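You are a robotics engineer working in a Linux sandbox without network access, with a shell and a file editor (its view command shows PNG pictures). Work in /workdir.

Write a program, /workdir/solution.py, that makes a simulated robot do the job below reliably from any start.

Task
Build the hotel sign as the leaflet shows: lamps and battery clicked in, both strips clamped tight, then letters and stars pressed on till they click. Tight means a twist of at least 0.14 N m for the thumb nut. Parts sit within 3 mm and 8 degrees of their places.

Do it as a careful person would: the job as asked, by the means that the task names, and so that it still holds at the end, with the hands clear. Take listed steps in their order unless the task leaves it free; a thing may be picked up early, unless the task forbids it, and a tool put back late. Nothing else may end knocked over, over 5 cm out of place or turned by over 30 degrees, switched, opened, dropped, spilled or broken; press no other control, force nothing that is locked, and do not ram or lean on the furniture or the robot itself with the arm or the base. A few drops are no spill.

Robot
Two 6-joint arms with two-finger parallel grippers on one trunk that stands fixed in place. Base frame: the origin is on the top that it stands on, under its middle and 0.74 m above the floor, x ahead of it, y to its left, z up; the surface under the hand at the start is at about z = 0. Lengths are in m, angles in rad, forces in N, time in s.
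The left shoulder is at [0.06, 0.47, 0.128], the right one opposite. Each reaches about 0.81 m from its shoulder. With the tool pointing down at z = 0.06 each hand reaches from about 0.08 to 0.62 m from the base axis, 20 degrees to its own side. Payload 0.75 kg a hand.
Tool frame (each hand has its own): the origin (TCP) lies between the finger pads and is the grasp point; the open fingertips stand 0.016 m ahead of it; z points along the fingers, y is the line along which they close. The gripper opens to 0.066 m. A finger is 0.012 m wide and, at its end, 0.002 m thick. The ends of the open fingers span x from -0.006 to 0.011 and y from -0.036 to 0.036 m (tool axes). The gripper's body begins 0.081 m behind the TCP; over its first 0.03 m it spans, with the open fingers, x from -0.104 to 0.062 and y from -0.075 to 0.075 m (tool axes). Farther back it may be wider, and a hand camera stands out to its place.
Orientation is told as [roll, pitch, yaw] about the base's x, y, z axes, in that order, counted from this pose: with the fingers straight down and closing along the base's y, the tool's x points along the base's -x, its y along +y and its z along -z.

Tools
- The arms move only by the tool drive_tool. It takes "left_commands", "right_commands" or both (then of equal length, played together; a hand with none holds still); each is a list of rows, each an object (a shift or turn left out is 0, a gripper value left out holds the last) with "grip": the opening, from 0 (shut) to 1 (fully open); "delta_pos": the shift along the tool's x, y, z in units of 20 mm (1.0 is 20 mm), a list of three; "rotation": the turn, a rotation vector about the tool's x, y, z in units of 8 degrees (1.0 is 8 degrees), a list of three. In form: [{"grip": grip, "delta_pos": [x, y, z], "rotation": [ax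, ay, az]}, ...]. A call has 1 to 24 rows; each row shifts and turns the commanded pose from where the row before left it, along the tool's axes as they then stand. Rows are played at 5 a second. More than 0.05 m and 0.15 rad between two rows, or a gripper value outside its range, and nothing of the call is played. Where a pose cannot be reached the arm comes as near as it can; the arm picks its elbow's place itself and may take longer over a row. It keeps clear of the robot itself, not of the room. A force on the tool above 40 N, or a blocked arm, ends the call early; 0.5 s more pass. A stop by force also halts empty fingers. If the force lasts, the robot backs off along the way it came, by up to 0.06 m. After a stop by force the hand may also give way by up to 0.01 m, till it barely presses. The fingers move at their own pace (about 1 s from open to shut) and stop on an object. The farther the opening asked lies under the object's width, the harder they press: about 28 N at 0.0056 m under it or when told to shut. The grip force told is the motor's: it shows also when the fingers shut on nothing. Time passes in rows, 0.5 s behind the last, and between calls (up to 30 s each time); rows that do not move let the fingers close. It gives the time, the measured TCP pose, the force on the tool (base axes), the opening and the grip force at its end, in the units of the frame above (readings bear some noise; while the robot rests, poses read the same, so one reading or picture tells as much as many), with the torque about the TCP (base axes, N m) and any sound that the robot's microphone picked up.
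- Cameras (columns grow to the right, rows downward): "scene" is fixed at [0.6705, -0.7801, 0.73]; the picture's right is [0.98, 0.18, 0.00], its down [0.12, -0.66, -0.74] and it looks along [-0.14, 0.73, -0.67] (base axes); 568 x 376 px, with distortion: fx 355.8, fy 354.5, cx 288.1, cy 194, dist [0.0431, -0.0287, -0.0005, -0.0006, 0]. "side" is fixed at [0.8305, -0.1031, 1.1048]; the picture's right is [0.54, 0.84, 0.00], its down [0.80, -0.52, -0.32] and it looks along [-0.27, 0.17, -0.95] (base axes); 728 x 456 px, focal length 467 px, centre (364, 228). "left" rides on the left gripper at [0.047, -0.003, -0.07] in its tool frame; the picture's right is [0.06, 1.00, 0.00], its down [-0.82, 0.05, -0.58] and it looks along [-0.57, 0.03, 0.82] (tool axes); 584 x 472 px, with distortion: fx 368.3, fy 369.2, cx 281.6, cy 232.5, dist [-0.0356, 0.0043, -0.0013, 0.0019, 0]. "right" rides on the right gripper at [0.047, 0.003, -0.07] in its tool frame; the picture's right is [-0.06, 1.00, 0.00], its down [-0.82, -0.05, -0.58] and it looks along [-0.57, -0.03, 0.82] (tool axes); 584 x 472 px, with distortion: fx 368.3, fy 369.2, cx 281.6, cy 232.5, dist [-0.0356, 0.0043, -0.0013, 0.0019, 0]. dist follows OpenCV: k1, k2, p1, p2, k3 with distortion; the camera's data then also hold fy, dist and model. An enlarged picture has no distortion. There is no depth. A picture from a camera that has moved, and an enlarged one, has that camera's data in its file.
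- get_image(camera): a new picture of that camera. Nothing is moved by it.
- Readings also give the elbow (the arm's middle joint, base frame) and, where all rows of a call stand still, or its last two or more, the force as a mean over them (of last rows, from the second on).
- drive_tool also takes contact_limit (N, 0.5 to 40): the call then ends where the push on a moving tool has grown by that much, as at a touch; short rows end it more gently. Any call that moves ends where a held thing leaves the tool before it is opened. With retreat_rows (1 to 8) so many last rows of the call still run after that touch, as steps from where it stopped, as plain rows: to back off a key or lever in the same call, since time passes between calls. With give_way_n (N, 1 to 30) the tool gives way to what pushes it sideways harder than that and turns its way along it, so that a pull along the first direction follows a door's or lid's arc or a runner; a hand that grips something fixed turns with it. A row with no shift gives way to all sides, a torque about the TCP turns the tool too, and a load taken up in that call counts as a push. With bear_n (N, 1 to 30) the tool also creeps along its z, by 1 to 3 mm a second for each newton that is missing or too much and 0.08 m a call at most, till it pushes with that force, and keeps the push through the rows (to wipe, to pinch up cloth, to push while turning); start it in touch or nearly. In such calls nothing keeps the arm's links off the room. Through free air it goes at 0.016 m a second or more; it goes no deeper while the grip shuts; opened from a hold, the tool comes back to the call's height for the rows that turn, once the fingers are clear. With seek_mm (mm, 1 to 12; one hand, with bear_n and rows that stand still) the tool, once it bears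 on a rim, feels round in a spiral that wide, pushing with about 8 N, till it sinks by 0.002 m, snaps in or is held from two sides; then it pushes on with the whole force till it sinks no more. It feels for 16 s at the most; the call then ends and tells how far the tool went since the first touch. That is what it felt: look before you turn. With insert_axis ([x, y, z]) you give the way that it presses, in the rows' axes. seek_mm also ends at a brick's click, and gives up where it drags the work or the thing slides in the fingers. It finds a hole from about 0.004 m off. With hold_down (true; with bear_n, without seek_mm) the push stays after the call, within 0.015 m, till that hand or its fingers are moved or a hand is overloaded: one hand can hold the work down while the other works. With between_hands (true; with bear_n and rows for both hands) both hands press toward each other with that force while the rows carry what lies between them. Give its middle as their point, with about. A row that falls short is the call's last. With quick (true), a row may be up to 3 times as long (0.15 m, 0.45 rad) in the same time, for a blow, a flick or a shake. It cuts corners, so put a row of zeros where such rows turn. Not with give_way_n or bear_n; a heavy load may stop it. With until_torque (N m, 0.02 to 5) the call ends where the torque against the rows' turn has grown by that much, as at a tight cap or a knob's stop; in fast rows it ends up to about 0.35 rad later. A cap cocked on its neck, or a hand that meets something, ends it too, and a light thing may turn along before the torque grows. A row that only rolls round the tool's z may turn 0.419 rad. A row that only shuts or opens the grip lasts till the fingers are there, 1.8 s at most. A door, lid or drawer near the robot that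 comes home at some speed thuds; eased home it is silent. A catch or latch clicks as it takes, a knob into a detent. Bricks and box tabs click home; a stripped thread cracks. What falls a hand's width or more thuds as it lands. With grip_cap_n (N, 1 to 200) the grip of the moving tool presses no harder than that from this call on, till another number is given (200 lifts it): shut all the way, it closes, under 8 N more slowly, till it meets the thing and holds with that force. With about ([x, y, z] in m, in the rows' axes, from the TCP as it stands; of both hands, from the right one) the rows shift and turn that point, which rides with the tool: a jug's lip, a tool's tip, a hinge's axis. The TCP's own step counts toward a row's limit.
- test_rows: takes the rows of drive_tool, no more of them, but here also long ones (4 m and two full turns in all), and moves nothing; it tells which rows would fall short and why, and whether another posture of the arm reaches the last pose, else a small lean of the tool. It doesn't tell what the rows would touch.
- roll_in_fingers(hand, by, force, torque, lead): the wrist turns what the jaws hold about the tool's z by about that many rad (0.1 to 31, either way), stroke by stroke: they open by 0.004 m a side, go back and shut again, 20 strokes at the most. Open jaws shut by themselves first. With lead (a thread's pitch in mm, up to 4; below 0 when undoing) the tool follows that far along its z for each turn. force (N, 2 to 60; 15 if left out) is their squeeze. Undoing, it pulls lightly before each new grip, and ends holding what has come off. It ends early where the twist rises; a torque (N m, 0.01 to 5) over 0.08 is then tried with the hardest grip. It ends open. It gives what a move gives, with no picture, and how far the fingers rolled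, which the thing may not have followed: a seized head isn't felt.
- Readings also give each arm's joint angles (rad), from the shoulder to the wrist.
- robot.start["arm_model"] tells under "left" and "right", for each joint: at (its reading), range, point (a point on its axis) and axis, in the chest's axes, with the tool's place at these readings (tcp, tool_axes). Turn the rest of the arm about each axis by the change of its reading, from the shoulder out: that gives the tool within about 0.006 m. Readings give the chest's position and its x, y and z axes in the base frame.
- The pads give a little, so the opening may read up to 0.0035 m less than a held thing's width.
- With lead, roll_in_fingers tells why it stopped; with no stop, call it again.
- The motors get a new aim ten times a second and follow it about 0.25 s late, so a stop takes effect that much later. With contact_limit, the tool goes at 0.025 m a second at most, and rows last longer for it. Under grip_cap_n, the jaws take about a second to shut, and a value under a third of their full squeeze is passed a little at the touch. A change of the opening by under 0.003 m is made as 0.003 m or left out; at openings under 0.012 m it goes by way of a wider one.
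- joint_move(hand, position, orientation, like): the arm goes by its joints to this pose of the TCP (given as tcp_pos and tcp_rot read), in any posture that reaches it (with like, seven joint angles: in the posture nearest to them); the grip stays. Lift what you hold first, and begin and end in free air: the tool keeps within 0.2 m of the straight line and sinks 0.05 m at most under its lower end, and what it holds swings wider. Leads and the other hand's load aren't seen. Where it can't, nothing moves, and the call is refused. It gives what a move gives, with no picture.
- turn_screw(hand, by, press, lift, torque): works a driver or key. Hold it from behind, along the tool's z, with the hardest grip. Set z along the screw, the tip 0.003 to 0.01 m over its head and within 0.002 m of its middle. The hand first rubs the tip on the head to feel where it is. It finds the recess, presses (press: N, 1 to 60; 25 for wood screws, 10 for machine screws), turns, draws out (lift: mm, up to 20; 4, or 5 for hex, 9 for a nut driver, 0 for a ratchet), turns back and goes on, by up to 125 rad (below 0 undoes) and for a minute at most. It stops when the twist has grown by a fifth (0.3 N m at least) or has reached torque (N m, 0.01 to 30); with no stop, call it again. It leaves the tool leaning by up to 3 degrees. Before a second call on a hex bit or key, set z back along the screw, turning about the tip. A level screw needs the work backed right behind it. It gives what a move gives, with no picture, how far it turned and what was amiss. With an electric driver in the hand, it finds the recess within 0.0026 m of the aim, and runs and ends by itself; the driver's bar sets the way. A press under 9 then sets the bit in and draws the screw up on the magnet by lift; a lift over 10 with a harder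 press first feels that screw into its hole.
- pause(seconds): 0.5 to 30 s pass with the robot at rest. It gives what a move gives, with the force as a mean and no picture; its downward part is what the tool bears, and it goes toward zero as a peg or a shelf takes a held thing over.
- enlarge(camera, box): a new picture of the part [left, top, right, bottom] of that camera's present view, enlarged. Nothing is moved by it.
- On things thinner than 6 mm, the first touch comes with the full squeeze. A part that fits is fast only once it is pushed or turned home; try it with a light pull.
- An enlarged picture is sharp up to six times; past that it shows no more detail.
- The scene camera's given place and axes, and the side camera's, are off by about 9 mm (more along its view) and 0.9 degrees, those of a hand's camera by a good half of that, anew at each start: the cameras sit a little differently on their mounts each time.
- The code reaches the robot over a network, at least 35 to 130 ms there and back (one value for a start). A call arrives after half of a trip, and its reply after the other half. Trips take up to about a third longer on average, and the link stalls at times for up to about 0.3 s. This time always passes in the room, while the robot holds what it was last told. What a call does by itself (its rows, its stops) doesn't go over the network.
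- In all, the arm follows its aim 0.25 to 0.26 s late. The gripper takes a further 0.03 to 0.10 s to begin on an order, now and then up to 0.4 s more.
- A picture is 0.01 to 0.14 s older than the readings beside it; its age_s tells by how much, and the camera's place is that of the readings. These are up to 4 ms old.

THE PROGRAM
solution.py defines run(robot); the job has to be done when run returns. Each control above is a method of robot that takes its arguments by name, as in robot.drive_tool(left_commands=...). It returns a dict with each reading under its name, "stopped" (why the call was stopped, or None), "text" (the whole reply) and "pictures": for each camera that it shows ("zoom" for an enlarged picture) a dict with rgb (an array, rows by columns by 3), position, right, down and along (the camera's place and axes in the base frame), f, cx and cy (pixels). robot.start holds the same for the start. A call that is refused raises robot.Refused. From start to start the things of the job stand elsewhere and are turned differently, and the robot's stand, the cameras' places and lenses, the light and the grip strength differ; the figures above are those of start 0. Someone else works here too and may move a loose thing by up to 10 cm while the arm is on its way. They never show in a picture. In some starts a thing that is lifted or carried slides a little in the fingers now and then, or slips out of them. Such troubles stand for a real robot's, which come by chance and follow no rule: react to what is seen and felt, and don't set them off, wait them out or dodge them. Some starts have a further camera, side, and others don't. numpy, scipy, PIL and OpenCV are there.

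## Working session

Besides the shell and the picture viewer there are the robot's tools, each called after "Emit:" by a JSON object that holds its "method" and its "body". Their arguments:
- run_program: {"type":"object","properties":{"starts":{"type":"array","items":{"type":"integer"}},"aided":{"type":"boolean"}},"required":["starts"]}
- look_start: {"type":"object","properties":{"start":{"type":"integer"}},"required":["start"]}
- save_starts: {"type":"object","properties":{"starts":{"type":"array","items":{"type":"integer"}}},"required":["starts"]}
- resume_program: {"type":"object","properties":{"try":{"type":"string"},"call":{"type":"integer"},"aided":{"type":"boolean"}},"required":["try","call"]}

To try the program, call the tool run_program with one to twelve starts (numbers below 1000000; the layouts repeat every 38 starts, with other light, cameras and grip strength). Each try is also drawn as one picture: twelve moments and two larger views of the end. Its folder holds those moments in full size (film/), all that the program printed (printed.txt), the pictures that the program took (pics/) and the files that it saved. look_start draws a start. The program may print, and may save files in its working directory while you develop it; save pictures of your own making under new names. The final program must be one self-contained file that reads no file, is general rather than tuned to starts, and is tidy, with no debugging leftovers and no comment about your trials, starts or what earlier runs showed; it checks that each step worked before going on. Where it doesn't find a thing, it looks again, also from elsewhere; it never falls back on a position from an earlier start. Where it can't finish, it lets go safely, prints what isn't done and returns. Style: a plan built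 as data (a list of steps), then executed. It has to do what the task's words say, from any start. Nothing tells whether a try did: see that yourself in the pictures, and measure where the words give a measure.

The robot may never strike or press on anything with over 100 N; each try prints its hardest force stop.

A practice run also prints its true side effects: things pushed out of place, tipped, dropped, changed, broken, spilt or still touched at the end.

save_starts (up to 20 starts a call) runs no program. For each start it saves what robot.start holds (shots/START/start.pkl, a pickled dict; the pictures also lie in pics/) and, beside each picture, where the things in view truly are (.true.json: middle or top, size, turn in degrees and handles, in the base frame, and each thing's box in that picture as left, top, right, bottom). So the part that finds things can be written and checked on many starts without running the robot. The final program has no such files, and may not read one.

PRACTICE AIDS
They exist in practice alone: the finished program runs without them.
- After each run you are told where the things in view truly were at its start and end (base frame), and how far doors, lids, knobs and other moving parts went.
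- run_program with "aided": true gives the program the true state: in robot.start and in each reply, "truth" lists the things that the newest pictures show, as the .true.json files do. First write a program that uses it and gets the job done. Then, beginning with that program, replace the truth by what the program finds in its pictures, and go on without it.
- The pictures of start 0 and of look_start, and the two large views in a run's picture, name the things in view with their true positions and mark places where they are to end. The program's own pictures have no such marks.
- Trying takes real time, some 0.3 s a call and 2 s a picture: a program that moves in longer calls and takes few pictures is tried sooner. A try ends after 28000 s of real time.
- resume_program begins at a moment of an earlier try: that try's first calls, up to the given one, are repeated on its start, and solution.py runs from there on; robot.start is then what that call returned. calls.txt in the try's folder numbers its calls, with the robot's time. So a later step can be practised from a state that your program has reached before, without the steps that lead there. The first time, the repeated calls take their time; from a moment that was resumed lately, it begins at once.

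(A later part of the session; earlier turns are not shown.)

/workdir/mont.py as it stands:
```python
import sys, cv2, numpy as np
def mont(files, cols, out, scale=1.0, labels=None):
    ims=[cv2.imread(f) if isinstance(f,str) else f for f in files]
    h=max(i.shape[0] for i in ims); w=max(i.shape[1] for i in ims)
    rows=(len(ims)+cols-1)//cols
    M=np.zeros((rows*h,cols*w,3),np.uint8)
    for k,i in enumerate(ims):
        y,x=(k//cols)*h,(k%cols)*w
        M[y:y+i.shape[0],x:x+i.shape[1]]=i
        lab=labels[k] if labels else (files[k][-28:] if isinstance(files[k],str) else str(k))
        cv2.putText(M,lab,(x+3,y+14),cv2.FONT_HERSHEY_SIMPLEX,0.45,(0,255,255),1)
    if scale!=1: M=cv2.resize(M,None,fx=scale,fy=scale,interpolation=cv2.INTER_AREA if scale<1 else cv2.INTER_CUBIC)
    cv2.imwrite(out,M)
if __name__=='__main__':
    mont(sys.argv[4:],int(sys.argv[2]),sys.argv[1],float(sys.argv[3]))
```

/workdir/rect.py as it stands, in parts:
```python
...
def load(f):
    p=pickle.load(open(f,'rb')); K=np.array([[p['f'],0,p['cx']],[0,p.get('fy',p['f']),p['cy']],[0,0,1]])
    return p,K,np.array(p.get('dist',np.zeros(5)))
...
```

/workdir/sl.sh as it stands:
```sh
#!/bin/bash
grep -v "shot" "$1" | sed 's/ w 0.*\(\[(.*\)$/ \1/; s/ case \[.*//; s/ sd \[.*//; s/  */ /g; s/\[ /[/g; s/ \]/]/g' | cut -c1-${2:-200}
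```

Emit:
{"method": "run_program", "body": {"starts": [0,8,13,14,19,21,24,25,27,31,35,36], "aided": true}}

```text
start 0: the program ran to its end; ended at 33 s after 35 calls; force stops 0; side effects: none; picture: runs/016_start0/film.png
truly, at the start (base frame, m): light box case middle [0.547, 0.026, 0.024], turned 162.0 degrees; letter strip middle [0.53, -0.343, 0.022], turned 180.0 degrees; star strip middle [0.53, -0.425, 0.022], turned 180.0 degrees; clamp bar middle [0.46, -0.279, 0.02], turned 90.0 degrees; clamp bar middle [0.46, -0.227, 0.02], turned 90.0 degrees; lamp module middle [0.469, 0.162, 0.01], turned -167.0 degrees; lamp module middle [0.35, 0.291, 0.007], turned -51.0 degrees; lamp module middle [0.504, 0.389, 0.013], turned -68.0 degrees; lamp module middle [0.343, 0.384, 0.007], turned 113.0 degrees; battery pack middle [0.585, -0.255, 0.014], turned 90.0 degrees; thumb nut middle [0.65, -0.28, 0.013], turned 90.0 degrees; thumb nut middle [0.65, -0.228, 0.013], turned 90.0 degrees; h-shaped letter middle [0.628, 0.43, 0.011], turned -15.0 degrees; o-shaped letter middle [0.683, 0.166, 0.011], turned 69.0 degrees; t-shaped letter middle [0.588, 0.37, 0.013], turned 90.0 degrees; e-shaped letter middle [0.57, 0.177, 0.013], turned -61.0 degrees
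truly, at the end (base frame, m): light box case middle [0.547, 0.026, 0.024], turned 162.0 degrees; letter strip middle [0.53, -0.343, 0.022], turned 180.0 degrees; star strip middle [0.53, -0.425, 0.022], turned 180.0 degrees; clamp bar middle [0.46, -0.279, 0.02], turned 90.0 degrees; clamp bar middle [0.46, -0.227, 0.02], turned 90.0 degrees; lamp module middle [0.469, 0.162, 0.01], turned -167.0 degrees; lamp module middle [0.35, 0.291, 0.007], turned -51.0 degrees; lamp module middle [0.504, 0.389, 0.013], turned -68.0 degrees; lamp module middle [0.343, 0.384, 0.007], turned 113.0 degrees; battery pack middle [0.585, -0.255, 0.014], turned 90.0 degrees; thumb nut middle [0.65, -0.28, 0.013], turned 90.0 degrees; thumb nut middle [0.65, -0.228, 0.013], turned 90.0 degrees; h-shaped letter middle [0.628, 0.43, 0.011], turned -15.0 degrees; o-shaped letter middle [0.683, 0.166, 0.011], turned 69.0 degrees; t-shaped letter middle [0.588, 0.37, 0.013], turned 90.0 degrees; e-shaped letter middle [0.57, 0.177, 0.013], turned -61.0 degrees

start 8: the program ran to its end; ended at 36 s after 35 calls; force stops 0; side effects: none; picture: runs/016_start8/film.png
truly, at the start (base frame, m): light box case middle [0.533, -0.023, 0.024], turned -106.0 degrees; letter strip middle [0.53, -0.343, 0.022], turned 180.0 degrees; star strip middle [0.53, -0.425, 0.022], turned 180.0 degrees; clamp bar middle [0.46, -0.279, 0.02], turned 90.0 degrees; clamp bar middle [0.46, -0.227, 0.02], turned 90.0 degrees; lamp module middle [0.489, 0.155, 0.009], turned 0.0 degrees; lamp module middle [0.365, 0.42, 0.01], turned -148.0 degrees; lamp module middle [0.451, 0.381, 0.013], turned 119.0 degrees; lamp module middle [0.389, 0.364, 0.013], turned 132.0 degrees;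 battery pack middle [0.562, -0.252, 0.014], turned 120.0 degrees; thumb nut middle [0.65, -0.28, 0.013], turned 90.0 degrees; thumb nut middle [0.613, -0.29, 0.013], turned 11.0 degrees; h-shaped letter middle [0.63, 0.293, 0.013], turned -35.0 degrees; o-shaped letter middle [0.598, 0.167, 0.013], turned -173.0 degrees; t-shaped letter middle [0.624, 0.354, 0.013], turned -76.0 degrees; e-shaped letter middle [0.52, 0.248, 0.013], turned -171.0 degrees
truly, at the end (base frame, m): light box case middle [0.533, -0.023, 0.024], turned -106.0 degrees; letter strip middle [0.555, -0.35, 0.022], turned -176.0 degrees; star strip middle [0.561, -0.432, 0.022], turned -176.0 degrees; clamp bar middle [0.481, -0.292, 0.02], turned 94.0 degrees; clamp bar middle [0.477, -0.24, 0.02], turned 94.0 degrees; lamp module middle [0.489, 0.155, 0.009], turned 0.0 degrees; lamp module middle [0.365, 0.42, 0.01], turned -148.0 degrees; lamp module middle [0.451, 0.381, 0.013], turned 119.0 degrees; lamp module middle [0.389, 0.364, 0.013], turned 132.0 degrees; battery pack middle [0.581, -0.257, 0.014], turned 124.0 degrees; thumb nut middle [0.67, -0.278, 0.013], turned 94.0 degrees; thumb nut middle [0.634, -0.291, 0.013], turned 15.0 degrees; h-shaped letter middle [0.63, 0.293, 0.013], turned -35.0 degrees; o-shaped letter middle [0.598, 0.167, 0.013], turned -173.0 degrees; t-shaped letter middle [0.624, 0.354, 0.013], turned -76.0 degrees; e-shaped letter middle [0.52, 0.248, 0.013], turned -171.0 degrees

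start 13: the program ran to its end; ended at 34 s after 35 calls; force stops 0; side effects: none; picture: runs/016_start13/film.png
truly, at the start (base frame, m): light box case middle [0.528, 0.001, 0.024], turned -5.0 degrees; letter strip middle [0.53, -0.343, 0.022], turned 180.0 degrees; star strip middle [0.53, -0.425, 0.022], turned 180.0 degrees; clamp bar middle [0.46, -0.279, 0.02], turned 90.0 degrees; clamp bar middle [0.46, -0.227, 0.02], turned 90.0 degrees; lamp module middle [0.478, 0.176, 0.013], turned -73.0 degrees; lamp module middle [0.397, 0.317, 0.013], turned -34.0 degrees; lamp module middle [0.425, 0.405, 0.013], turned -39.0 degrees; lamp module middle [0.504, 0.406, 0.013], turned -70.0 degrees; battery pack middle [0.593, -0.232, 0.014], turned -27.0 degrees; thumb nut middle [0.545, -0.293, 0.013], turned 13.0 degrees; thumb nut middle [0.65, -0.228, 0.013], turned 90.0 degrees; h-shaped letter middle [0.567, 0.295, 0.013], turned 90.0 degrees; o-shaped letter middle [0.62, 0.236, 0.013], turned -177.0 degrees; t-shaped letter middle [0.671, 0.412, 0.013], turned 89.0 degrees; e-shaped letter middle [0.631, 0.173, 0.013], turned 70.0 degrees
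truly, at the end (base frame, m): light box case middle [0.528, 0.001, 0.024], turned -5.0 degrees; letter strip middle [0.53, -0.343, 0.022], turned 180.0 degrees; star strip middle [0.53, -0.425, 0.022], turned 180.0 degrees; clamp bar middle [0.46, -0.279, 0.02], turned 90.0 degrees; clamp bar middle [0.46, -0.227, 0.02], turned 90.0 degrees; lamp module middle [0.478, 0.176, 0.013], turned -73.0 degrees; lamp module middle [0.397, 0.317, 0.013], turned -34.0 degrees; lamp module middle [0.425, 0.405, 0.013], turned -39.0 degrees; lamp module middle [0.504, 0.406, 0.013], turned -70.0 degrees; battery pack middle [0.593, -0.232, 0.014], turned -27.0 degrees; thumb nut middle [0.545, -0.293, 0.013], turned 13.0 degrees; thumb nut middle [0.65, -0.228, 0.013], turned 90.0 degrees; h-shaped letter middle [0.567, 0.295, 0.013], turned 90.0 degrees; o-shaped letter middle [0.62, 0.236, 0.013], turned -177.0 degrees; t-shaped letter middle [0.671, 0.412, 0.013], turned 89.0 degrees; e-shaped letter middle [0.631, 0.173, 0.013], turned 70.0 degrees

start 14: the program ran to its end; ended at 31 s after 35 calls; force stops 0; side effects: none; picture: runs/016_start14/film.png
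truly, at the start (base frame, m): light box case middle [0.476, -0.113, 0.024], turned -174.0 degrees; letter strip middle [0.5, -0.391, 0.022], turned -179.0 degrees; star strip middle [0.502, -0.473, 0.022], turned -179.0 degrees; clamp bar middle [0.43, -0.328, 0.02], turned 91.0 degrees; clamp bar middle [0.429, -0.276, 0.02], turned 91.0 degrees; lamp module middle [0.44, 0.194, 0.013], turned 20.0 degrees; lamp module middle [0.297, 0.349, 0.007], turned 112.0 degrees; lamp module middle [0.42, 0.348, 0.013], turned 121.0 degrees; lamp module middle [0.359, 0.249, 0.013], turned 139.0 degrees; battery pack middle [0.539, -0.276, 0.014], turned -40.0 degrees; thumb nut middle [0.55, -0.332, 0.013], turned 26.0 degrees; thumb nut middle [0.619, -0.274, 0.013], turned 91.0 degrees; h-shaped letter middle [0.613, 0.267, 0.013], turned -75.0 degrees; o-shaped letter middle [0.476, 0.362, 0.013], turned -176.0 degrees; t-shaped letter middle [0.601, 0.338, 0.013], turned 118.0 degrees; e-shaped letter middle [0.412, 0.142, 0.013], turned 105.0 degrees
truly, at the end (base frame, m): light box case middle [0.476, -0.113, 0.024], turned -174.0 degrees; letter strip middle [0.5, -0.391, 0.022], turned -179.0 degrees; star strip middle [0.502, -0.473, 0.022], turned -179.0 degrees; clamp bar middle [0.43, -0.328, 0.02], turned 91.0 degrees; clamp bar middle [0.429, -0.276, 0.02], turned 91.0 degrees; lamp module middle [0.44, 0.194, 0.013], turned 20.0 degrees; lamp module middle [0.297, 0.349, 0.007], turned 112.0 degrees; lamp module middle [0.42, 0.348, 0.013], turned 121.0 degrees; lamp module middle [0.359, 0.249, 0.013], turned 139.0 degrees; battery pack middle [0.539, -0.276, 0.014], turned -40.0 degrees; thumb nut middle [0.55, -0.332, 0.013], turned 26.0 degrees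; thumb nut middle [0.619, -0.274, 0.013], turned 91.0 degrees; h-shaped letter middle [0.613, 0.267, 0.013], turned -75.0 degrees; o-shaped letter middle [0.476, 0.362, 0.013], turned -176.0 degrees; t-shaped letter middle [0.601, 0.338, 0.013], turned 118.0 degrees; e-shaped letter middle [0.412, 0.142, 0.013], turned 105.0 degrees

start 19: the program ran to its end; ended at 32 s after 35 calls; force stops 0; side effects: none; picture: runs/016_start19/film.png
truly, at the start (base frame, m): light box case middle [0.551, -0.044, 0.024], turned 97.0 degrees; letter strip middle [0.53, -0.343, 0.022], turned 180.0 degrees; star strip middle [0.53, -0.425, 0.022], turned 180.0 degrees; clamp bar middle [0.46, -0.279, 0.02], turned 90.0 degrees; clamp bar middle [0.46, -0.227, 0.02], turned 90.0 degrees; lamp module middle [0.382, 0.19, 0.013], turned 48.0 degrees; lamp module middle [0.403, 0.365, 0.013], turned 35.0 degrees; lamp module middle [0.381, 0.412, 0.013], turned 11.0 degrees; lamp module middle [0.354, 0.294, 0.007], turned -132.0 degrees; battery pack middle [0.566, -0.28, 0.014], turned 157.0 degrees; thumb nut middle [0.675, -0.287, 0.013], turned -153.0 degrees; thumb nut middle [0.666, -0.235, 0.013], turned -20.0 degrees; h-shaped letter middle [0.567, 0.295, 0.013], turned 90.0 degrees; o-shaped letter middle [0.681, 0.169, 0.012], turned 63.0 degrees; t-shaped letter middle [0.604, 0.385, 0.013], turned -173.0 degrees; e-shaped letter middle [0.687, 0.286, 0.012], turned 161.0 degrees
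truly, at the end (base frame, m): light box case middle [0.551, -0.044, 0.024], turned 97.0 degrees; letter strip middle [0.53, -0.343, 0.022], turned 180.0 degrees; star strip middle [0.53, -0.425, 0.022], turned 180.0 degrees; clamp bar middle [0.46, -0.279, 0.02], turned 90.0 degrees; clamp bar middle [0.46, -0.227, 0.02], turned 90.0 degrees; lamp module middle [0.382, 0.19, 0.013], turned 48.0 degrees; lamp module middle [0.403, 0.365, 0.013], turned 35.0 degrees; lamp module middle [0.381, 0.412, 0.013], turned 11.0 degrees; lamp module middle [0.354, 0.294, 0.007], turned -132.0 degrees; battery pack middle [0.566, -0.28, 0.014], turned 157.0 degrees; thumb nut middle [0.675, -0.287, 0.013], turned -153.0 degrees; thumb nut middle [0.666, -0.235, 0.013], turned -20.0 degrees; h-shaped letter middle [0.567, 0.295, 0.013], turned 90.0 degrees; o-shaped letter middle [0.681, 0.169, 0.012], turned 63.0 degrees; t-shaped letter middle [0.604, 0.385, 0.013], turned -173.0 degrees; e-shaped letter middle [0.687, 0.286, 0.012], turned 161.0 degrees

start 21: the program ran to its end; ended at 34 s after 35 calls; force stops 0; side effects: none; picture: runs/016_start21/film.png
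truly, at the start (base frame, m): light box case middle [0.472, -0.131, 0.024], turned 67.0 degrees; letter strip middle [0.543, -0.442, 0.022], turned -179.0 degrees; star strip middle [0.545, -0.524, 0.022], turned -179.0 degrees; clamp bar middle [0.472, -0.379, 0.02], turned 91.0 degrees; clamp bar middle [0.471, -0.328, 0.02], turned 91.0 degrees; lamp module middle [0.547, 0.06, 0.011], turned 139.0 degrees; lamp module middle [0.509, 0.191, 0.013], turned 167.0 degrees; lamp module middle [0.446, 0.27, 0.013], turned -51.0 degrees; lamp module middle [0.385, 0.329, 0.011], turned -102.0 degrees; battery pack middle [0.596, -0.353, 0.014], turned 91.0 degrees; thumb nut middle [0.662, -0.376, 0.013], turned 91.0 degrees; thumb nut middle [0.661, -0.324, 0.013], turned 91.0 degrees; h-shaped letter middle [0.567, 0.195, 0.013], turned 90.0 degrees; o-shaped letter middle [0.427, 0.181, 0.013], turned -166.0 degrees; t-shaped letter middle [0.663, 0.249, 0.013], turned 102.0 degrees; e-shaped letter middle [0.408, 0.091, 0.013], turned -127.0 degrees
truly, at the end (base frame, m): light box case middle [0.472, -0.131, 0.024], turned 67.0 degrees; letter strip middle [0.543, -0.442, 0.022], turned -179.0 degrees; star strip middle [0.545, -0.524, 0.022], turned -179.0 degrees; clamp bar middle [0.472, -0.379, 0.02], turned 91.0 degrees; clamp bar middle [0.471, -0.328, 0.02], turned 91.0 degrees; lamp module middle [0.547, 0.06, 0.011], turned 139.0 degrees; lamp module middle [0.509, 0.191, 0.013], turned 167.0 degrees; lamp module middle [0.446, 0.27, 0.013], turned -51.0 degrees; lamp module middle [0.385, 0.329, 0.011], turned -102.0 degrees; battery pack middle [0.596, -0.353, 0.014], turned 91.0 degrees; thumb nut middle [0.662, -0.376, 0.013], turned 91.0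 degrees; thumb nut middle [0.661, -0.324, 0.013], turned 91.0 degrees; h-shaped letter middle [0.567, 0.195, 0.013], turned 90.0 degrees; o-shaped letter middle [0.427, 0.181, 0.013], turned -166.0 degrees; t-shaped letter middle [0.663, 0.249, 0.013], turned 102.0 degrees; e-shaped letter middle [0.408, 0.091, 0.013], turned -127.0 degrees

start 24: the program ran to its end; ended at 34 s after 35 calls; force stops 0; side effects: none; picture: runs/016_start24/film.png
truly, at the start (base frame, m): light box case middle [0.556, -0.152, 0.024], turned 15.0 degrees; letter strip middle [0.53, -0.443, 0.022], turned 180.0 degrees; star strip middle [0.53, -0.525, 0.022], turned 180.0 degrees; clamp bar middle [0.46, -0.379, 0.02], turned 90.0 degrees; clamp bar middle [0.46, -0.327, 0.02], turned 90.0 degrees; lamp module middle [0.377, 0.144, 0.012], turned 73.0 degrees; lamp module middle [0.427, 0.329, 0.01], turned 169.0 degrees; lamp module middle [0.351, 0.314, 0.007], turned -36.0 degrees; lamp module middle [0.51, 0.311, 0.013], turned 120.0 degrees; battery pack middle [0.585, -0.355, 0.014], turned 90.0 degrees; thumb nut middle [0.65, -0.38, 0.013], turned 90.0 degrees; thumb nut middle [0.671, -0.34, 0.013], turned 8.0 degrees; h-shaped letter middle [0.567, 0.195, 0.013], turned 90.0 degrees; o-shaped letter middle [0.65, 0.104, 0.013], turned 150.0 degrees; t-shaped letter middle [0.642, 0.275, 0.013], turned 90.0 degrees; e-shaped letter middle [0.69, 0.327, 0.011], turned 88.0 degrees
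truly, at the end (base frame, m): light box case middle [0.556, -0.152, 0.024], turned 15.0 degrees; letter strip middle [0.53, -0.443, 0.022], turned 180.0 degrees; star strip middle [0.53, -0.525, 0.022], turned 180.0 degrees; clamp bar middle [0.46, -0.379, 0.02], turned 90.0 degrees; clamp bar middle [0.46, -0.327, 0.02], turned 90.0 degrees; lamp module middle [0.377, 0.144, 0.012], turned 73.0 degrees; lamp module middle [0.427, 0.329, 0.01], turned 169.0 degrees; lamp module middle [0.351, 0.314, 0.007], turned -36.0 degrees; lamp module middle [0.51, 0.311, 0.013], turned 120.0 degrees; battery pack middle [0.585, -0.355, 0.014], turned 90.0 degrees; thumb nut middle [0.65, -0.38, 0.013], turned 90.0 degrees; thumb nut middle [0.671, -0.34, 0.013], turned 8.0 degrees; h-shaped letter middle [0.567, 0.195, 0.013], turned 90.0 degrees; o-shaped letter middle [0.65, 0.104, 0.013], turned 150.0 degrees; t-shaped letter middle [0.642, 0.275, 0.013], turned 90.0 degrees; e-shaped letter middle [0.69, 0.327, 0.011], turned 88.0 degrees

start 25: the program ran to its end; ended at 34 s after 35 calls; force stops 0; side effects: none; picture: runs/016_start25/film.png
truly, at the start (base frame, m): light box case middle [0.453, -0.04, 0.024], turned 24.0 degrees; letter strip middle [0.48, -0.393, 0.022], turned 180.0 degrees; star strip middle [0.48, -0.475, 0.022], turned 180.0 degrees; clamp bar middle [0.41, -0.329, 0.02], turned 90.0 degrees; clamp bar middle [0.41, -0.277, 0.02], turned 90.0 degrees; lamp module middle [0.358, 0.13, 0.013], turned 151.0 degrees; lamp module middle [0.319, 0.332, 0.01], turned 76.0 degrees; lamp module middle [0.371, 0.302, 0.013], turned -175.0 degrees; lamp module middle [0.304, 0.241, 0.007], turned 4.0 degrees; battery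 pack middle [0.535, -0.305, 0.014], turned 90.0 degrees; thumb nut middle [0.629, -0.324, 0.013], turned -104.0 degrees; thumb nut middle [0.6, -0.278, 0.013], turned 90.0 degrees; h-shaped letter middle [0.517, 0.245, 0.013], turned 90.0 degrees; o-shaped letter middle [0.64, 0.377, 0.011], turned -73.0 degrees; t-shaped letter middle [0.566, 0.318, 0.013], turned -113.0 degrees; e-shaped letter middle [0.574, 0.128, 0.013], turned 68.0 degrees
truly, at the end (base frame, m): light box case middle [0.453, -0.04, 0.024], turned 24.0 degrees; letter strip middle [0.48, -0.393, 0.022], turned 180.0 degrees; star strip middle [0.48, -0.475, 0.022], turned 180.0 degrees; clamp bar middle [0.41, -0.329, 0.02], turned 90.0 degrees; clamp bar middle [0.41, -0.277, 0.02], turned 90.0 degrees; lamp module middle [0.358, 0.13, 0.013], turned 151.0 degrees; lamp module middle [0.319, 0.332, 0.01], turned 76.0 degrees; lamp module middle [0.371, 0.302, 0.013], turned -175.0 degrees; lamp module middle [0.304, 0.241, 0.007], turned 4.0 degrees; battery pack middle [0.535, -0.305, 0.014], turned 90.0 degrees; thumb nut middle [0.629, -0.324, 0.013], turned -104.0 degrees; thumb nut middle [0.6, -0.278, 0.013], turned 90.0 degrees; h-shaped letter middle [0.517, 0.245, 0.013], turned 90.0 degrees; o-shaped letter middle [0.64, 0.377, 0.011], turned -73.0 degrees; t-shaped letter middle [0.566, 0.318, 0.013], turned -113.0 degrees; e-shaped letter middle [0.574, 0.128, 0.013], turned 68.0 degrees

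start 27: the program ran to its end; ended at 35 s after 35 calls; force stops 0; side effects: none; picture: runs/016_start27/film.png
truly, at the start (base frame, m): light box case middle [0.548, 0.084, 0.024], turned 175.0 degrees; letter strip middle [0.53, -0.293, 0.022], turned 180.0 degrees; star strip middle [0.53, -0.375, 0.022], turned 180.0 degrees; clamp bar middle [0.429, -0.224, 0.019], turned 88.0 degrees; clamp bar middle [0.46, -0.177, 0.02], turned 90.0 degrees; lamp module middle [0.539, 0.211, 0.011], turned -105.0 degrees; lamp module middle [0.445, 0.359, 0.013], turned 101.0 degrees; lamp module middle [0.392, 0.348, 0.013], turned -31.0 degrees; lamp module middle [0.348, 0.409, 0.007], turned -2.0 degrees; battery pack middle [0.565, -0.172, 0.014], turned 161.0 degrees; thumb nut middle [0.65, -0.23, 0.013], turned 90.0 degrees; thumb nut middle [0.65, -0.178, 0.013], turned 90.0 degrees; h-shaped letter middle [0.603, 0.355, 0.013], turned 38.0 degrees; o-shaped letter middle [0.67, 0.28, 0.013], turned 7.0 degrees; t-shaped letter middle [0.642, 0.425, 0.013], turned 90.0 degrees; e-shaped letter middle [0.538, 0.317, 0.013], turned -8.0 degrees
truly, at the end (base frame, m): light box case middle [0.548, 0.083, 0.024], turned 176.0 degrees; letter strip middle [0.53, -0.293, 0.022], turned 180.0 degrees; star strip middle [0.53, -0.375, 0.022], turned 180.0 degrees; clamp bar middle [0.429, -0.224, 0.019], turned 88.0 degrees; clamp bar middle [0.46, -0.177, 0.02], turned 90.0 degrees; lamp module middle [0.539, 0.211, 0.011], turned -105.0 degrees; lamp module middle [0.445, 0.359, 0.013], turned 101.0 degrees; lamp module middle [0.392, 0.348, 0.013], turned -31.0 degrees; lamp module middle [0.348, 0.409, 0.007], turned -2.0 degrees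; battery pack middle [0.565, -0.172, 0.014], turned 161.0 degrees; thumb nut middle [0.65, -0.23, 0.013], turned 90.0 degrees; thumb nut middle [0.65, -0.178, 0.013], turned 90.0 degrees; h-shaped letter middle [0.603, 0.355, 0.013], turned 38.0 degrees; o-shaped letter middle [0.67, 0.28, 0.013], turned 7.0 degrees; t-shaped letter middle [0.642, 0.425, 0.013], turned 90.0 degrees; e-shaped letter middle [0.538, 0.317, 0.013], turned -8.0 degrees

start 31: the program ran to its end; ended at 32 s after 35 calls; force stops 0; side effects: none; picture: runs/016_start31/film.png
truly, at the start (base frame, m): light box case middle [0.53, -0.161, 0.024], turned -15.0 degrees; letter strip middle [0.53, -0.443, 0.022], turned 180.0 degrees; star strip middle [0.53, -0.525, 0.022], turned 180.0 degrees; clamp bar middle [0.444, -0.369, 0.02], turned -92.0 degrees; clamp bar middle [0.46, -0.327, 0.02], turned 90.0 degrees; lamp module middle [0.401, 0.142, 0.013], turned 17.0 degrees; lamp module middle [0.469, 0.29, 0.013], turned 126.0 degrees; lamp module middle [0.395, 0.306, 0.013], turned 101.0 degrees; lamp module middle [0.341, 0.253, 0.007], turned 162.0 degrees; battery pack middle [0.585, -0.355, 0.014], turned 90.0 degrees; thumb nut middle [0.674, -0.38, 0.013], turned 1.0 degrees; thumb nut middle [0.626, -0.375, 0.013], turned 115.0 degrees; h-shaped letter middle [0.563, 0.207, 0.013], turned -25.0 degrees; o-shaped letter middle [0.644, 0.062, 0.012], turned -16.0 degrees; t-shaped letter middle [0.646, 0.3, 0.013], turned 36.0 degrees; e-shaped letter middle [0.547, 0.117, 0.013], turned -18.0 degrees
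truly, at the end (base frame, m): light box case middle [0.53, -0.161, 0.024], turned -15.0 degrees; letter strip middle [0.53, -0.443, 0.022], turned 180.0 degrees; star strip middle [0.53, -0.525, 0.022], turned 180.0 degrees; clamp bar middle [0.444, -0.369, 0.02], turned -92.0 degrees; clamp bar middle [0.46, -0.327, 0.02], turned 90.0 degrees; lamp module middle [0.401, 0.142, 0.013], turned 17.0 degrees; lamp module middle [0.469, 0.29, 0.013], turned 126.0 degrees; lamp module middle [0.395, 0.306, 0.013], turned 101.0 degrees; lamp module middle [0.341, 0.253, 0.007], turned 162.0 degrees; battery pack middle [0.585, -0.355, 0.014], turned 90.0 degrees; thumb nut middle [0.674, -0.38, 0.013], turned 1.0 degrees; thumb nut middle [0.626, -0.375, 0.013], turned 115.0 degrees; h-shaped letter middle [0.563, 0.207, 0.013], turned -25.0 degrees; o-shaped letter middle [0.644, 0.062, 0.012], turned -16.0 degrees; t-shaped letter middle [0.646, 0.3, 0.013], turned 36.0 degrees; e-shaped letter middle [0.547, 0.117, 0.013], turned -18.0 degrees

start 35: the program ran to its end; ended at 32 s after 35 calls; force stops 0; side effects: none; picture: runs/016_start35/film.png
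truly, at the start (base frame, m): light box case middle [0.54, -0.007, 0.024], turned -112.0 degrees; letter strip middle [0.53, -0.343, 0.022], turned 180.0 degrees; star strip middle [0.53, -0.425, 0.022], turned 180.0 degrees; clamp bar middle [0.46, -0.279, 0.02], turned 90.0 degrees; clamp bar middle [0.46, -0.227, 0.02], turned 90.0 degrees; lamp module middle [0.394, 0.237, 0.013], turned 61.0 degrees; lamp module middle [0.393, 0.363, 0.012], turned 9.0 degrees; lamp module middle [0.364, 0.418, 0.007], turned -109.0 degrees; lamp module middle [0.491, 0.423, 0.013], turned -23.0 degrees; battery pack middle [0.568, -0.257, 0.014], turned 25.0 degrees; thumb nut middle [0.65, -0.28, 0.013], turned 90.0 degrees; thumb nut middle [0.631, -0.22, 0.013], turned -63.0 degrees; h-shaped letter middle [0.616, 0.334, 0.013], turned -127.0 degrees; o-shaped letter middle [0.657, 0.224, 0.013], turned 51.0 degrees; t-shaped letter middle [0.64, 0.401, 0.013], turned 2.0 degrees; e-shaped letter middle [0.558, 0.234, 0.013], turned 163.0 degrees
truly, at the end (base frame, m): light box case middle [0.54, -0.007, 0.024], turned -112.0 degrees; letter strip middle [0.53, -0.343, 0.022], turned 180.0 degrees; star strip middle [0.53, -0.425, 0.022], turned 180.0 degrees; clamp bar middle [0.46, -0.279, 0.02], turned 90.0 degrees; clamp bar middle [0.46, -0.227, 0.02], turned 90.0 degrees; lamp module middle [0.394, 0.237, 0.013], turned 61.0 degrees; lamp module middle [0.393, 0.363, 0.012], turned 9.0 degrees; lamp module middle [0.364, 0.418, 0.007], turned -109.0 degrees; lamp module middle [0.491, 0.423, 0.013], turned -23.0 degrees; battery pack middle [0.568, -0.257, 0.014], turned 25.0 degrees; thumb nut middle [0.65, -0.28, 0.013], turned 90.0 degrees; thumb nut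 middle [0.631, -0.22, 0.013], turned -63.0 degrees; h-shaped letter middle [0.616, 0.334, 0.013], turned -127.0 degrees; o-shaped letter middle [0.657, 0.224, 0.013], turned 51.0 degrees; t-shaped letter middle [0.64, 0.401, 0.013], turned 2.0 degrees; e-shaped letter middle [0.558, 0.234, 0.013], turned 163.0 degrees

start 36: the program ran to its end; ended at 33 s after 35 calls; force stops 0; side effects: none; picture: runs/016_start36/film.png
truly, at the start (base frame, m): light box case middle [0.521, -0.13, 0.024], turned 32.0 degrees; letter strip middle [0.53, -0.443, 0.022], turned 180.0 degrees; star strip middle [0.53, -0.525, 0.022], turned 180.0 degrees; clamp bar middle [0.46, -0.379, 0.02], turned 90.0 degrees; clamp bar middle [0.46, -0.327, 0.02], turned 90.0 degrees; lamp module middle [0.455, 0.132, 0.013], turned -179.0 degrees; lamp module middle [0.342, 0.214, 0.007], turned -93.0 degrees; lamp module middle [0.391, 0.297, 0.013], turned -98.0 degrees; lamp module middle [0.483, 0.319, 0.013], turned -44.0 degrees; battery pack middle [0.569, -0.329, 0.014], turned -154.0 degrees; thumb nut middle [0.574, -0.389, 0.013], turned 54.0 degrees; thumb nut middle [0.618, -0.384, 0.013], turned 30.0 degrees; h-shaped letter middle [0.56, 0.254, 0.013], turned -169.0 degrees; o-shaped letter middle [0.642, 0.115, 0.013], turned 90.0 degrees; t-shaped letter middle [0.643, 0.309, 0.013], turned -113.0 degrees; e-shaped letter middle [0.584, 0.164, 0.013], turned 151.0 degrees
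truly, at the end (base frame, m): light box case middle [0.521, -0.13, 0.024], turned 32.0 degrees; letter strip middle [0.53, -0.443, 0.022], turned 180.0 degrees; star strip middle [0.53, -0.525, 0.022], turned 180.0 degrees; clamp bar middle [0.46, -0.379, 0.02], turned 90.0 degrees; clamp bar middle [0.46, -0.327, 0.02], turned 90.0 degrees; lamp module middle [0.455, 0.132, 0.013], turned -179.0 degrees; lamp module middle [0.342, 0.214, 0.007], turned -93.0 degrees; lamp module middle [0.391, 0.297, 0.013], turned -98.0 degrees; lamp module middle [0.483, 0.319, 0.013], turned -44.0 degrees; battery pack middle [0.569, -0.329, 0.014], turned -154.0 degrees; thumb nut middle [0.574, -0.389, 0.013], turned 54.0 degrees; thumb nut middle [0.618, -0.384, 0.013], turned 30.0 degrees; h-shaped letter middle [0.56, 0.254, 0.013], turned -169.0 degrees; o-shaped letter middle [0.642, 0.115, 0.013], turned 90.0 degrees; t-shaped letter middle [0.643, 0.309, 0.013], turned -113.0 degrees; e-shaped letter middle [0.584, 0.164, 0.013], turned 151.0 degrees
```

```bash
cd /workdir && ./sl.sh runs/016_start8/log.txt 150 | grep -v "^view" | head -60; python3 mont.py tmp/m.png 6 0.57 runs/016_start8/v*.jpg
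```

```text
l jump t 1.9 tip [301.8 469.8 195.2] dq [861 -433 743 2 -299 862] lag [3 -23 2 -3 -1 1] F [7.1, -1.6, 3.3] M [0.09, 0.16, 0.0] w 0.066 0.1 
r jump t 3.2 tip [376.9 -104.3 194.6] dq [-89 0 23 0 -21 -609] lag [-4 -8 0 3 -6 -6] F [0.5, 1.0, 3.1] M [-0.08, 0.12, -0.02] w 0.066 0.0 
 sup 0.88 [540.8 -15.1 3.5 -99.8 5.2] [526. -9.2 -0.2 -101.1 0.1] [0. 0. 0. 0. 0. 0. -2. 0. -0.4 5.1 1. 0.1]
r jump t 5.2 tip [419.7 -10.3 118.1] dq [126 356 -362 -207 -137 592] lag [23 66 -34 -24 -13 30] F [4.2, 5.7, 2.6] M [-0.08, 0.13, -0.01] [('the right 
 sup 0.86 [530.9 -15.3 -2.1 -100.2 1.8] [536.3 -19.1 0.2 -105.4 0.2] [0. 0. 0. 0. 0. 0. -2.2 0.3 -1.1 4.9 0.2 5.3]
r jump t 6.7 tip [432.6 -14.9 105.7] dq [-26 -17 76 21 -59 -145] lag [-150 -201 546 109 -469 -894] F [-5.5, -9.8, -3.9] M [0.18, -0.07, 0.06] [('the r
 sup 0.86 [539.3 -20.3 0.1 -106.5 0.4] [536.4 -19.7 -0.3 -106. 0.2] [0. 0. 0. 0. 0. 0. -2. 0. -0.6 5. 0.2 5.]
r jump t 9.3 tip [520.3 -123. 82.9] dq [-320 -11 96 240 -35 -1850] lag [-17 -7 -13 8 8 -6] F [3.5, 3.8, 3.2] M [-0.19, 0.15, -0.02] [('the right upper
 sup 0.87 [538.3 -21.9 2. -106.2 0.4] [536. -20.8 0. -106.1 0.1] [0. 0. 0. 0. 0. 0. -1.8 0.2 -0.5 5. 0.3 5.1]
r jump t 11.3 tip [382.4 -135.3 191.] dq [463 -347 377 -727 241 -370] lag [4 -41 -4 -7 9 -5] F [5.2, 11.7, 1.0] M [0.18, -0.01, 0.13] [('the right upp
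r jump t 13.0 tip [585.8 -196.2 203.] dq [-417 98 -213 103 -426 -848] lag [-3 -5 -13 -1 -8 -3] F [-10.5, -8.9, -3.0] M [-0.13, 0.13, -0.11] [('hardest
r jump t 14.5 tip [582.5 -455. 189.5] dq [-414 -245 438 -58 -103 180] lag [-4 -40 -4 -1 3 2] F [11.3, 3.2, 2.0] M [0.02, 0.17, -0.12] [('hardest press
r jump t 16.1 tip [397.7 -435.9 201.7] dq [244 -460 562 -70 187 506] lag [2 -30 1 -6 4 0] F [7.1, 3.3, 1.0] M [0.16, -0.09, 0.18] [('hardest press of 
r jump t 18.3 tip [302.4 -470.6 194.8] dq [-478 -224 101 609 113 1504] lag [-2 -24 2 4 2 8] F [7.0, 0.6, 2.4] M [-0.02, -0.2, 0.06] [('hardest press o
l jump t 20.4 tip [416.8 107. 194.1] dq [-786 887 -1129 -19 154 248] lag [0 -3 -20 -6 4 7] F [-9.7, 9.9, -5.7] M [-0.14, -0.15, 0.01] [('hardest press
 sup 0.78 [540.1 -20.2 4. -103.2 1.6] [532. -16.5 -0.1 -105.5 0.1] [-0.1 0.5 -0.9 0.5 1.8 2.3 -1.3 0.2 -0.6 5. 0.4 5.]
l jump t 22.1 tip [516.3 111. 88.9] dq [196 254 -80 -206 -252 696] lag [1 -5 -16 -5 -5 4] F [-13.1, 8.3, -1.9] M [0.14, 0.11, -0.03] [('hardest press 
 sup 0.85 [533. -18.7 0.6 -105.4 0.1] [533.2 -17.9 -0. -105.8 0.] [0.1 0.7 -1.2 0.5 2. 2.7 -1.4 0.2 -0.5 5. 0.3 5.2]
l jump t 24.1 tip [457.3 44.4 42.7] dq [-231 -55 249 223 -284 -1028] lag [-2 -51 3 1 -5 -6] F [12.5, -11.3, -0.6] M [0.09, 0.16, 0.01] [('hardest pres
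 sup 0.73 [533.4 -18.8 0. -105.7 0.8] [533.3 -18. 0.1 -105.6 0.3] [0. 0.1 0.2 0.8 0.7 2.5 -1.5 0.2 -0.6 5. 0.4 4.9]
l jump t 25.8 tip [418. 2.3 100.5] dq [-127 151 -485 89 433 -633] lag [-4 -6 -12 8 1 -10] F [-11.8, 15.4, -3.6] M [-0.13, -0.06, -0.02] [('hardest pre
 sup 0.73 [534.6 -18.4 1.2 -105.5 0.3] [533.7 -18.3 -0. -105.5 0.1] [0. 0.2 0. 0.7 0.9 2.5 -1.5 0.3 -0.7 5. 0.4 4.9]
l jump t 27.8 tip [394.3 65. 204.3] dq [309 -352 410 -698 10 -1053] lag [3 -47 4 -10 2 -9] F [12.6, -9.0, 4.0] M [-0.05, -0.2, 0.08] [('hardest press 
l jump t 29.6 tip [591.3 146.9 218.1] dq [157 16 -78 407 -448 -1078] lag [2 -3 -18 2 -5 -10] F [-14.0, 6.0, -5.2] M [0.04, 0.21, -0.07] [('hardest pre
l jump t 31.2 tip [595.5 409.4 205.5] dq [490 -290 492 -149 -117 296] lag [4 -42 2 -7 -4 -1] F [11.9, 0.5, 3.6] M [0.04, 0.18, -0.04] [('hardest press
l jump t 32.9 tip [418.5 387.7 219.7] dq [18 -536 598 -146 36 323] lag [1 -28 6 -7 1 4] F [7.6, -1.5, 2.5] M [0.15, -0.13, 0.13] [('hardest press of b
l jump t 35.5 tip [302.7 470.3 195.1] dq [-20 -80 23 483 447 2185] lag [-3 -22 2 2 4 1] F [6.7, 0.5, 1.7] M [-0.07, -0.19, 0.03] [('hardest press of b
```

View /workdir/tmp/m.png

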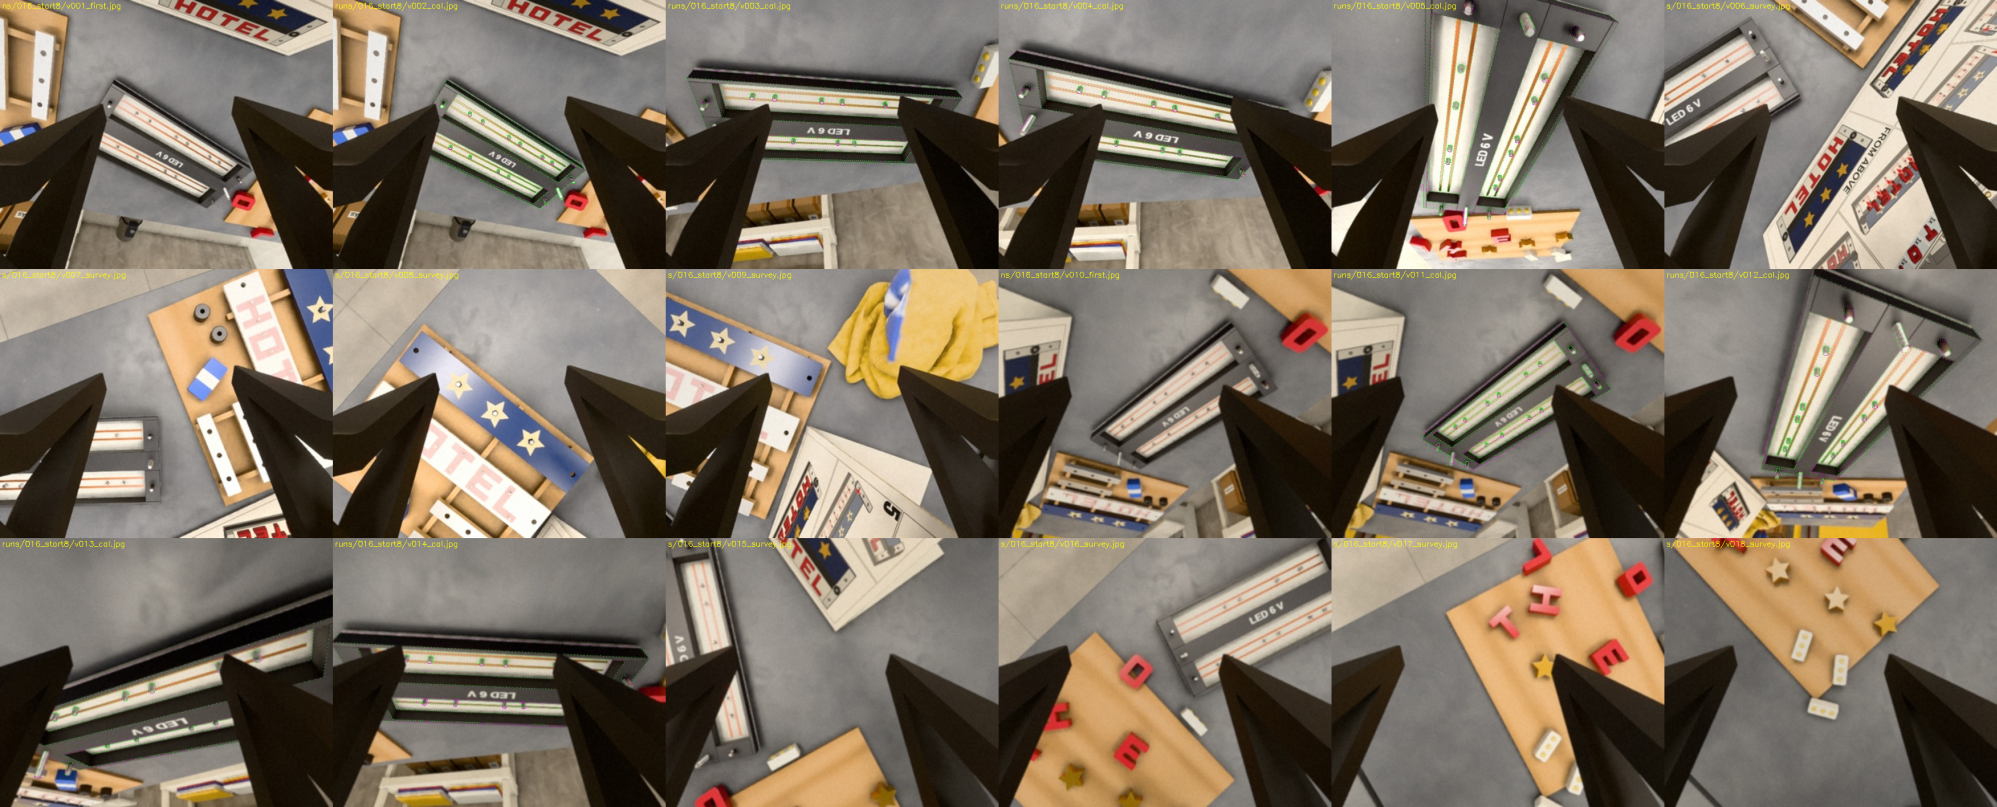

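```bash
cd /workdir && sed -n '7,22p' runs/016_start8/log.txt | grep jump | cut -c1-600; grep -l "hardest press" runs/016*/log.txt; grep -h "^view" runs/016_start8/log.txt | head -5; python3 - <<'E'
import pickle
st=pickle.load(open('/workdir/shots/8/start.pkl','rb'))
for k,v in st['arm_model']['right'].items(): print(k,v)
E
```

```text
r jump t 5.2 tip [419.7 -10.3 118.1] dq [ 126  356 -362 -207 -137  592] lag [ 23  66 -34 -24 -13  30] F [4.2, 5.7, 2.6] M [-0.08, 0.13, -0.01] w 0.066 0.0 stopped (right hand): the arm was blocked (upper arm on something outside); the commanded pose is now the measured one [('the right upper arm leant on something, up to 35 N', ''), ('hardest press of base, trunk or arm so far', '41 N')]
r jump t 6.7 tip [432.6 -14.9 105.7] dq [ -26  -17   76   21  -59 -145] lag [-150 -201  546  109 -469 -894] F [-5.5, -9.8, -3.9] M [0.18, -0.07, 0.06] w 0.066 0.0 stopped (right hand): the arm was blocked (upper arm on something outside); the commanded pose is now the measured one [('the right upper arm leant on something, up to 29 N', ''), ('hardest press of base, trunk or arm so far', '41 N')]
r jump t 9.3 tip [ 520.3 -123.    82.9] dq [ -320   -11    96   240   -35 -1850] lag [-17  -7 -13   8   8  -6] F [3.5, 3.8, 3.2] M [-0.19, 0.15, -0.02] w 0.066 0.0  [('the right upper arm leant on something, up to 18 N', ''), ('hardest press of base, trunk or arm so far', '41 N')]
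r jump t 11.3 tip [ 382.4 -135.3  191. ] dq [ 463 -347  377 -727  241 -370] lag [  4 -41  -4  -7   9  -5] F [5.2, 11.7, 1.0] M [0.18, -0.01, 0.13] w 0.066 0.0  [('the right upper arm leant on something, up to 13 N', ''), ('hardest press of base, trunk or arm so far', '41 N')]
runs/016_start8/log.txt
view 29.999999999999996 0.0 0.9156917879064652
view 0.0 -10.0 1.4699446361580564
view 45.0 -14.999999999999998 0.20944490966248058
view 90.0 -10.0 1.3652685506489934
view 135.0 35.0 0.22133777654258624
at [0.9437, 0.49288, 0.0, 0.90443, -0.00122, 1.75702, 0.94213]
range [[-3.05433, 3.05433], [-1.81514, 1.22173], [0.0, 0.0], [0.03491, 3.10669], [-3.05433, 3.05433], [-1.8326, 2.19911], [-3.05433, 3.05433]]
point [[0.06, -0.47, -0.048], [0.06, -0.47, 0.0], [0.06, -0.47, 0.0], [0.1741, -0.3126, 0.2362], [0.2897, -0.1531, 0.2707], [0.3475, -0.0733, 0.2879], [0.3468, -0.0745, 0.1832]]
axis [[0.0, 0.0, 1.0], [-0.8097, 0.5868, 0.0], [0.0, 0.0, 0.0], [-0.8097, 0.5868, 0.0], [0.578, 0.7976, 0.1725], [-0.8096, 0.5869, -0.0011], [-0.0066, -0.0111, -0.9999]]
slides [False, False, False, False, False, False, False]
tcp [0.3462, -0.0755, 0.0882]
tool_axes [[-1.0, -0.0005, 0.0058], [-0.0006, 0.9999, -0.0111], [-0.0058, -0.0111, -0.9999]]
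```

View /workdir/runs/016_start8/film.png

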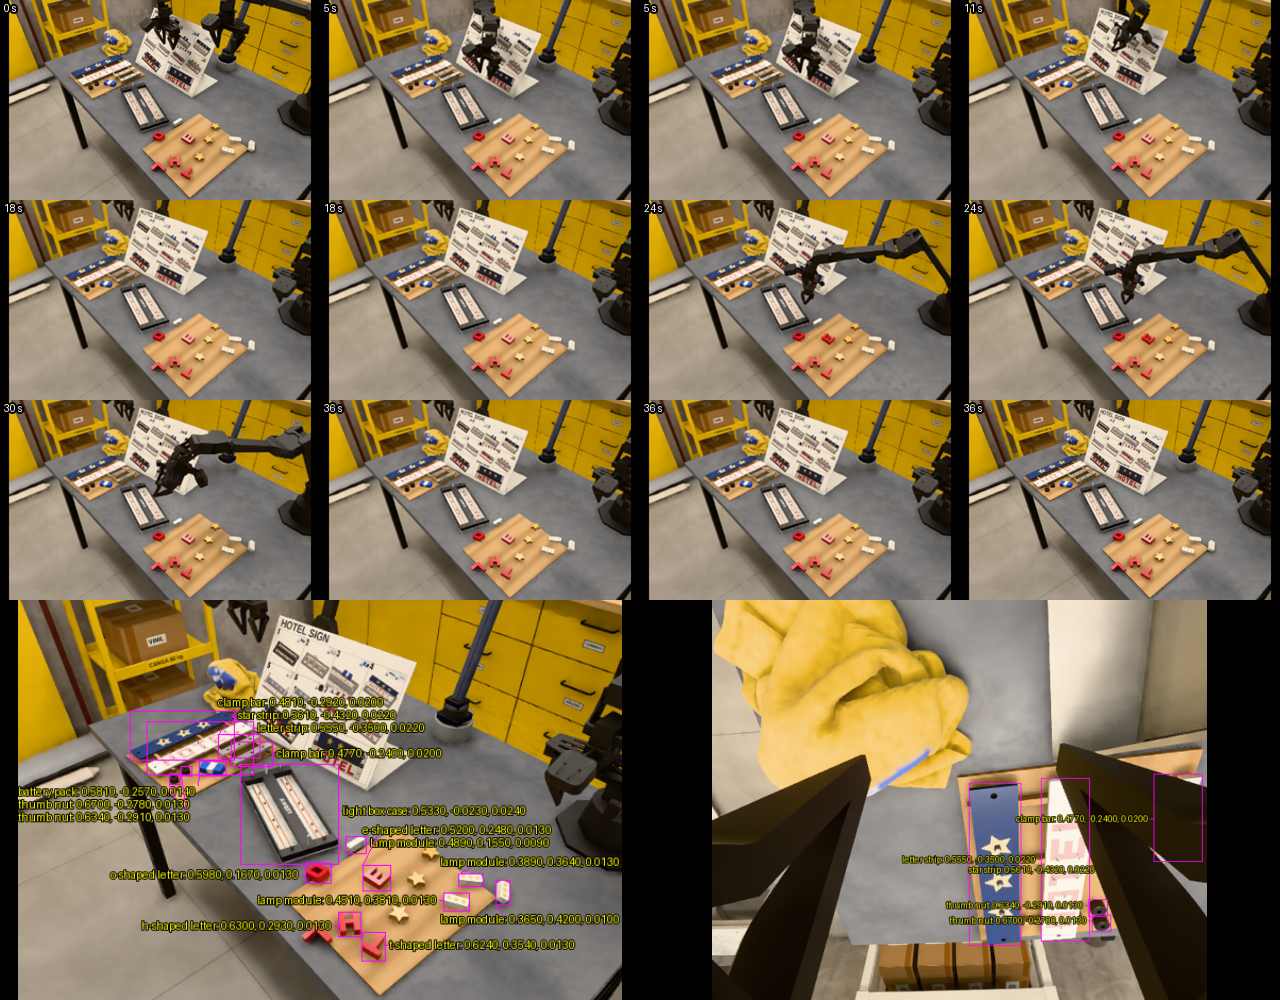

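```bash
cd /workdir && python3 - <<'E'
import pickle,cv2,numpy as np
from mont import mont
ims=[]
for s in (5,15,23,31,34,35):
    st=pickle.load(open(f'shots/{s}/start.pkl','rb'))
    for c in ('scene','side'):
        im=st['pictures'][c]['rgb'][:,:,::-1].copy(); ims.append(im)
mont(ims,4,'tmp/m.png',0.7,labels=[f'{s}' for s in (5,15,23,31,34,35) for _ in 'ab'])
E
```

```text
(no output)
```

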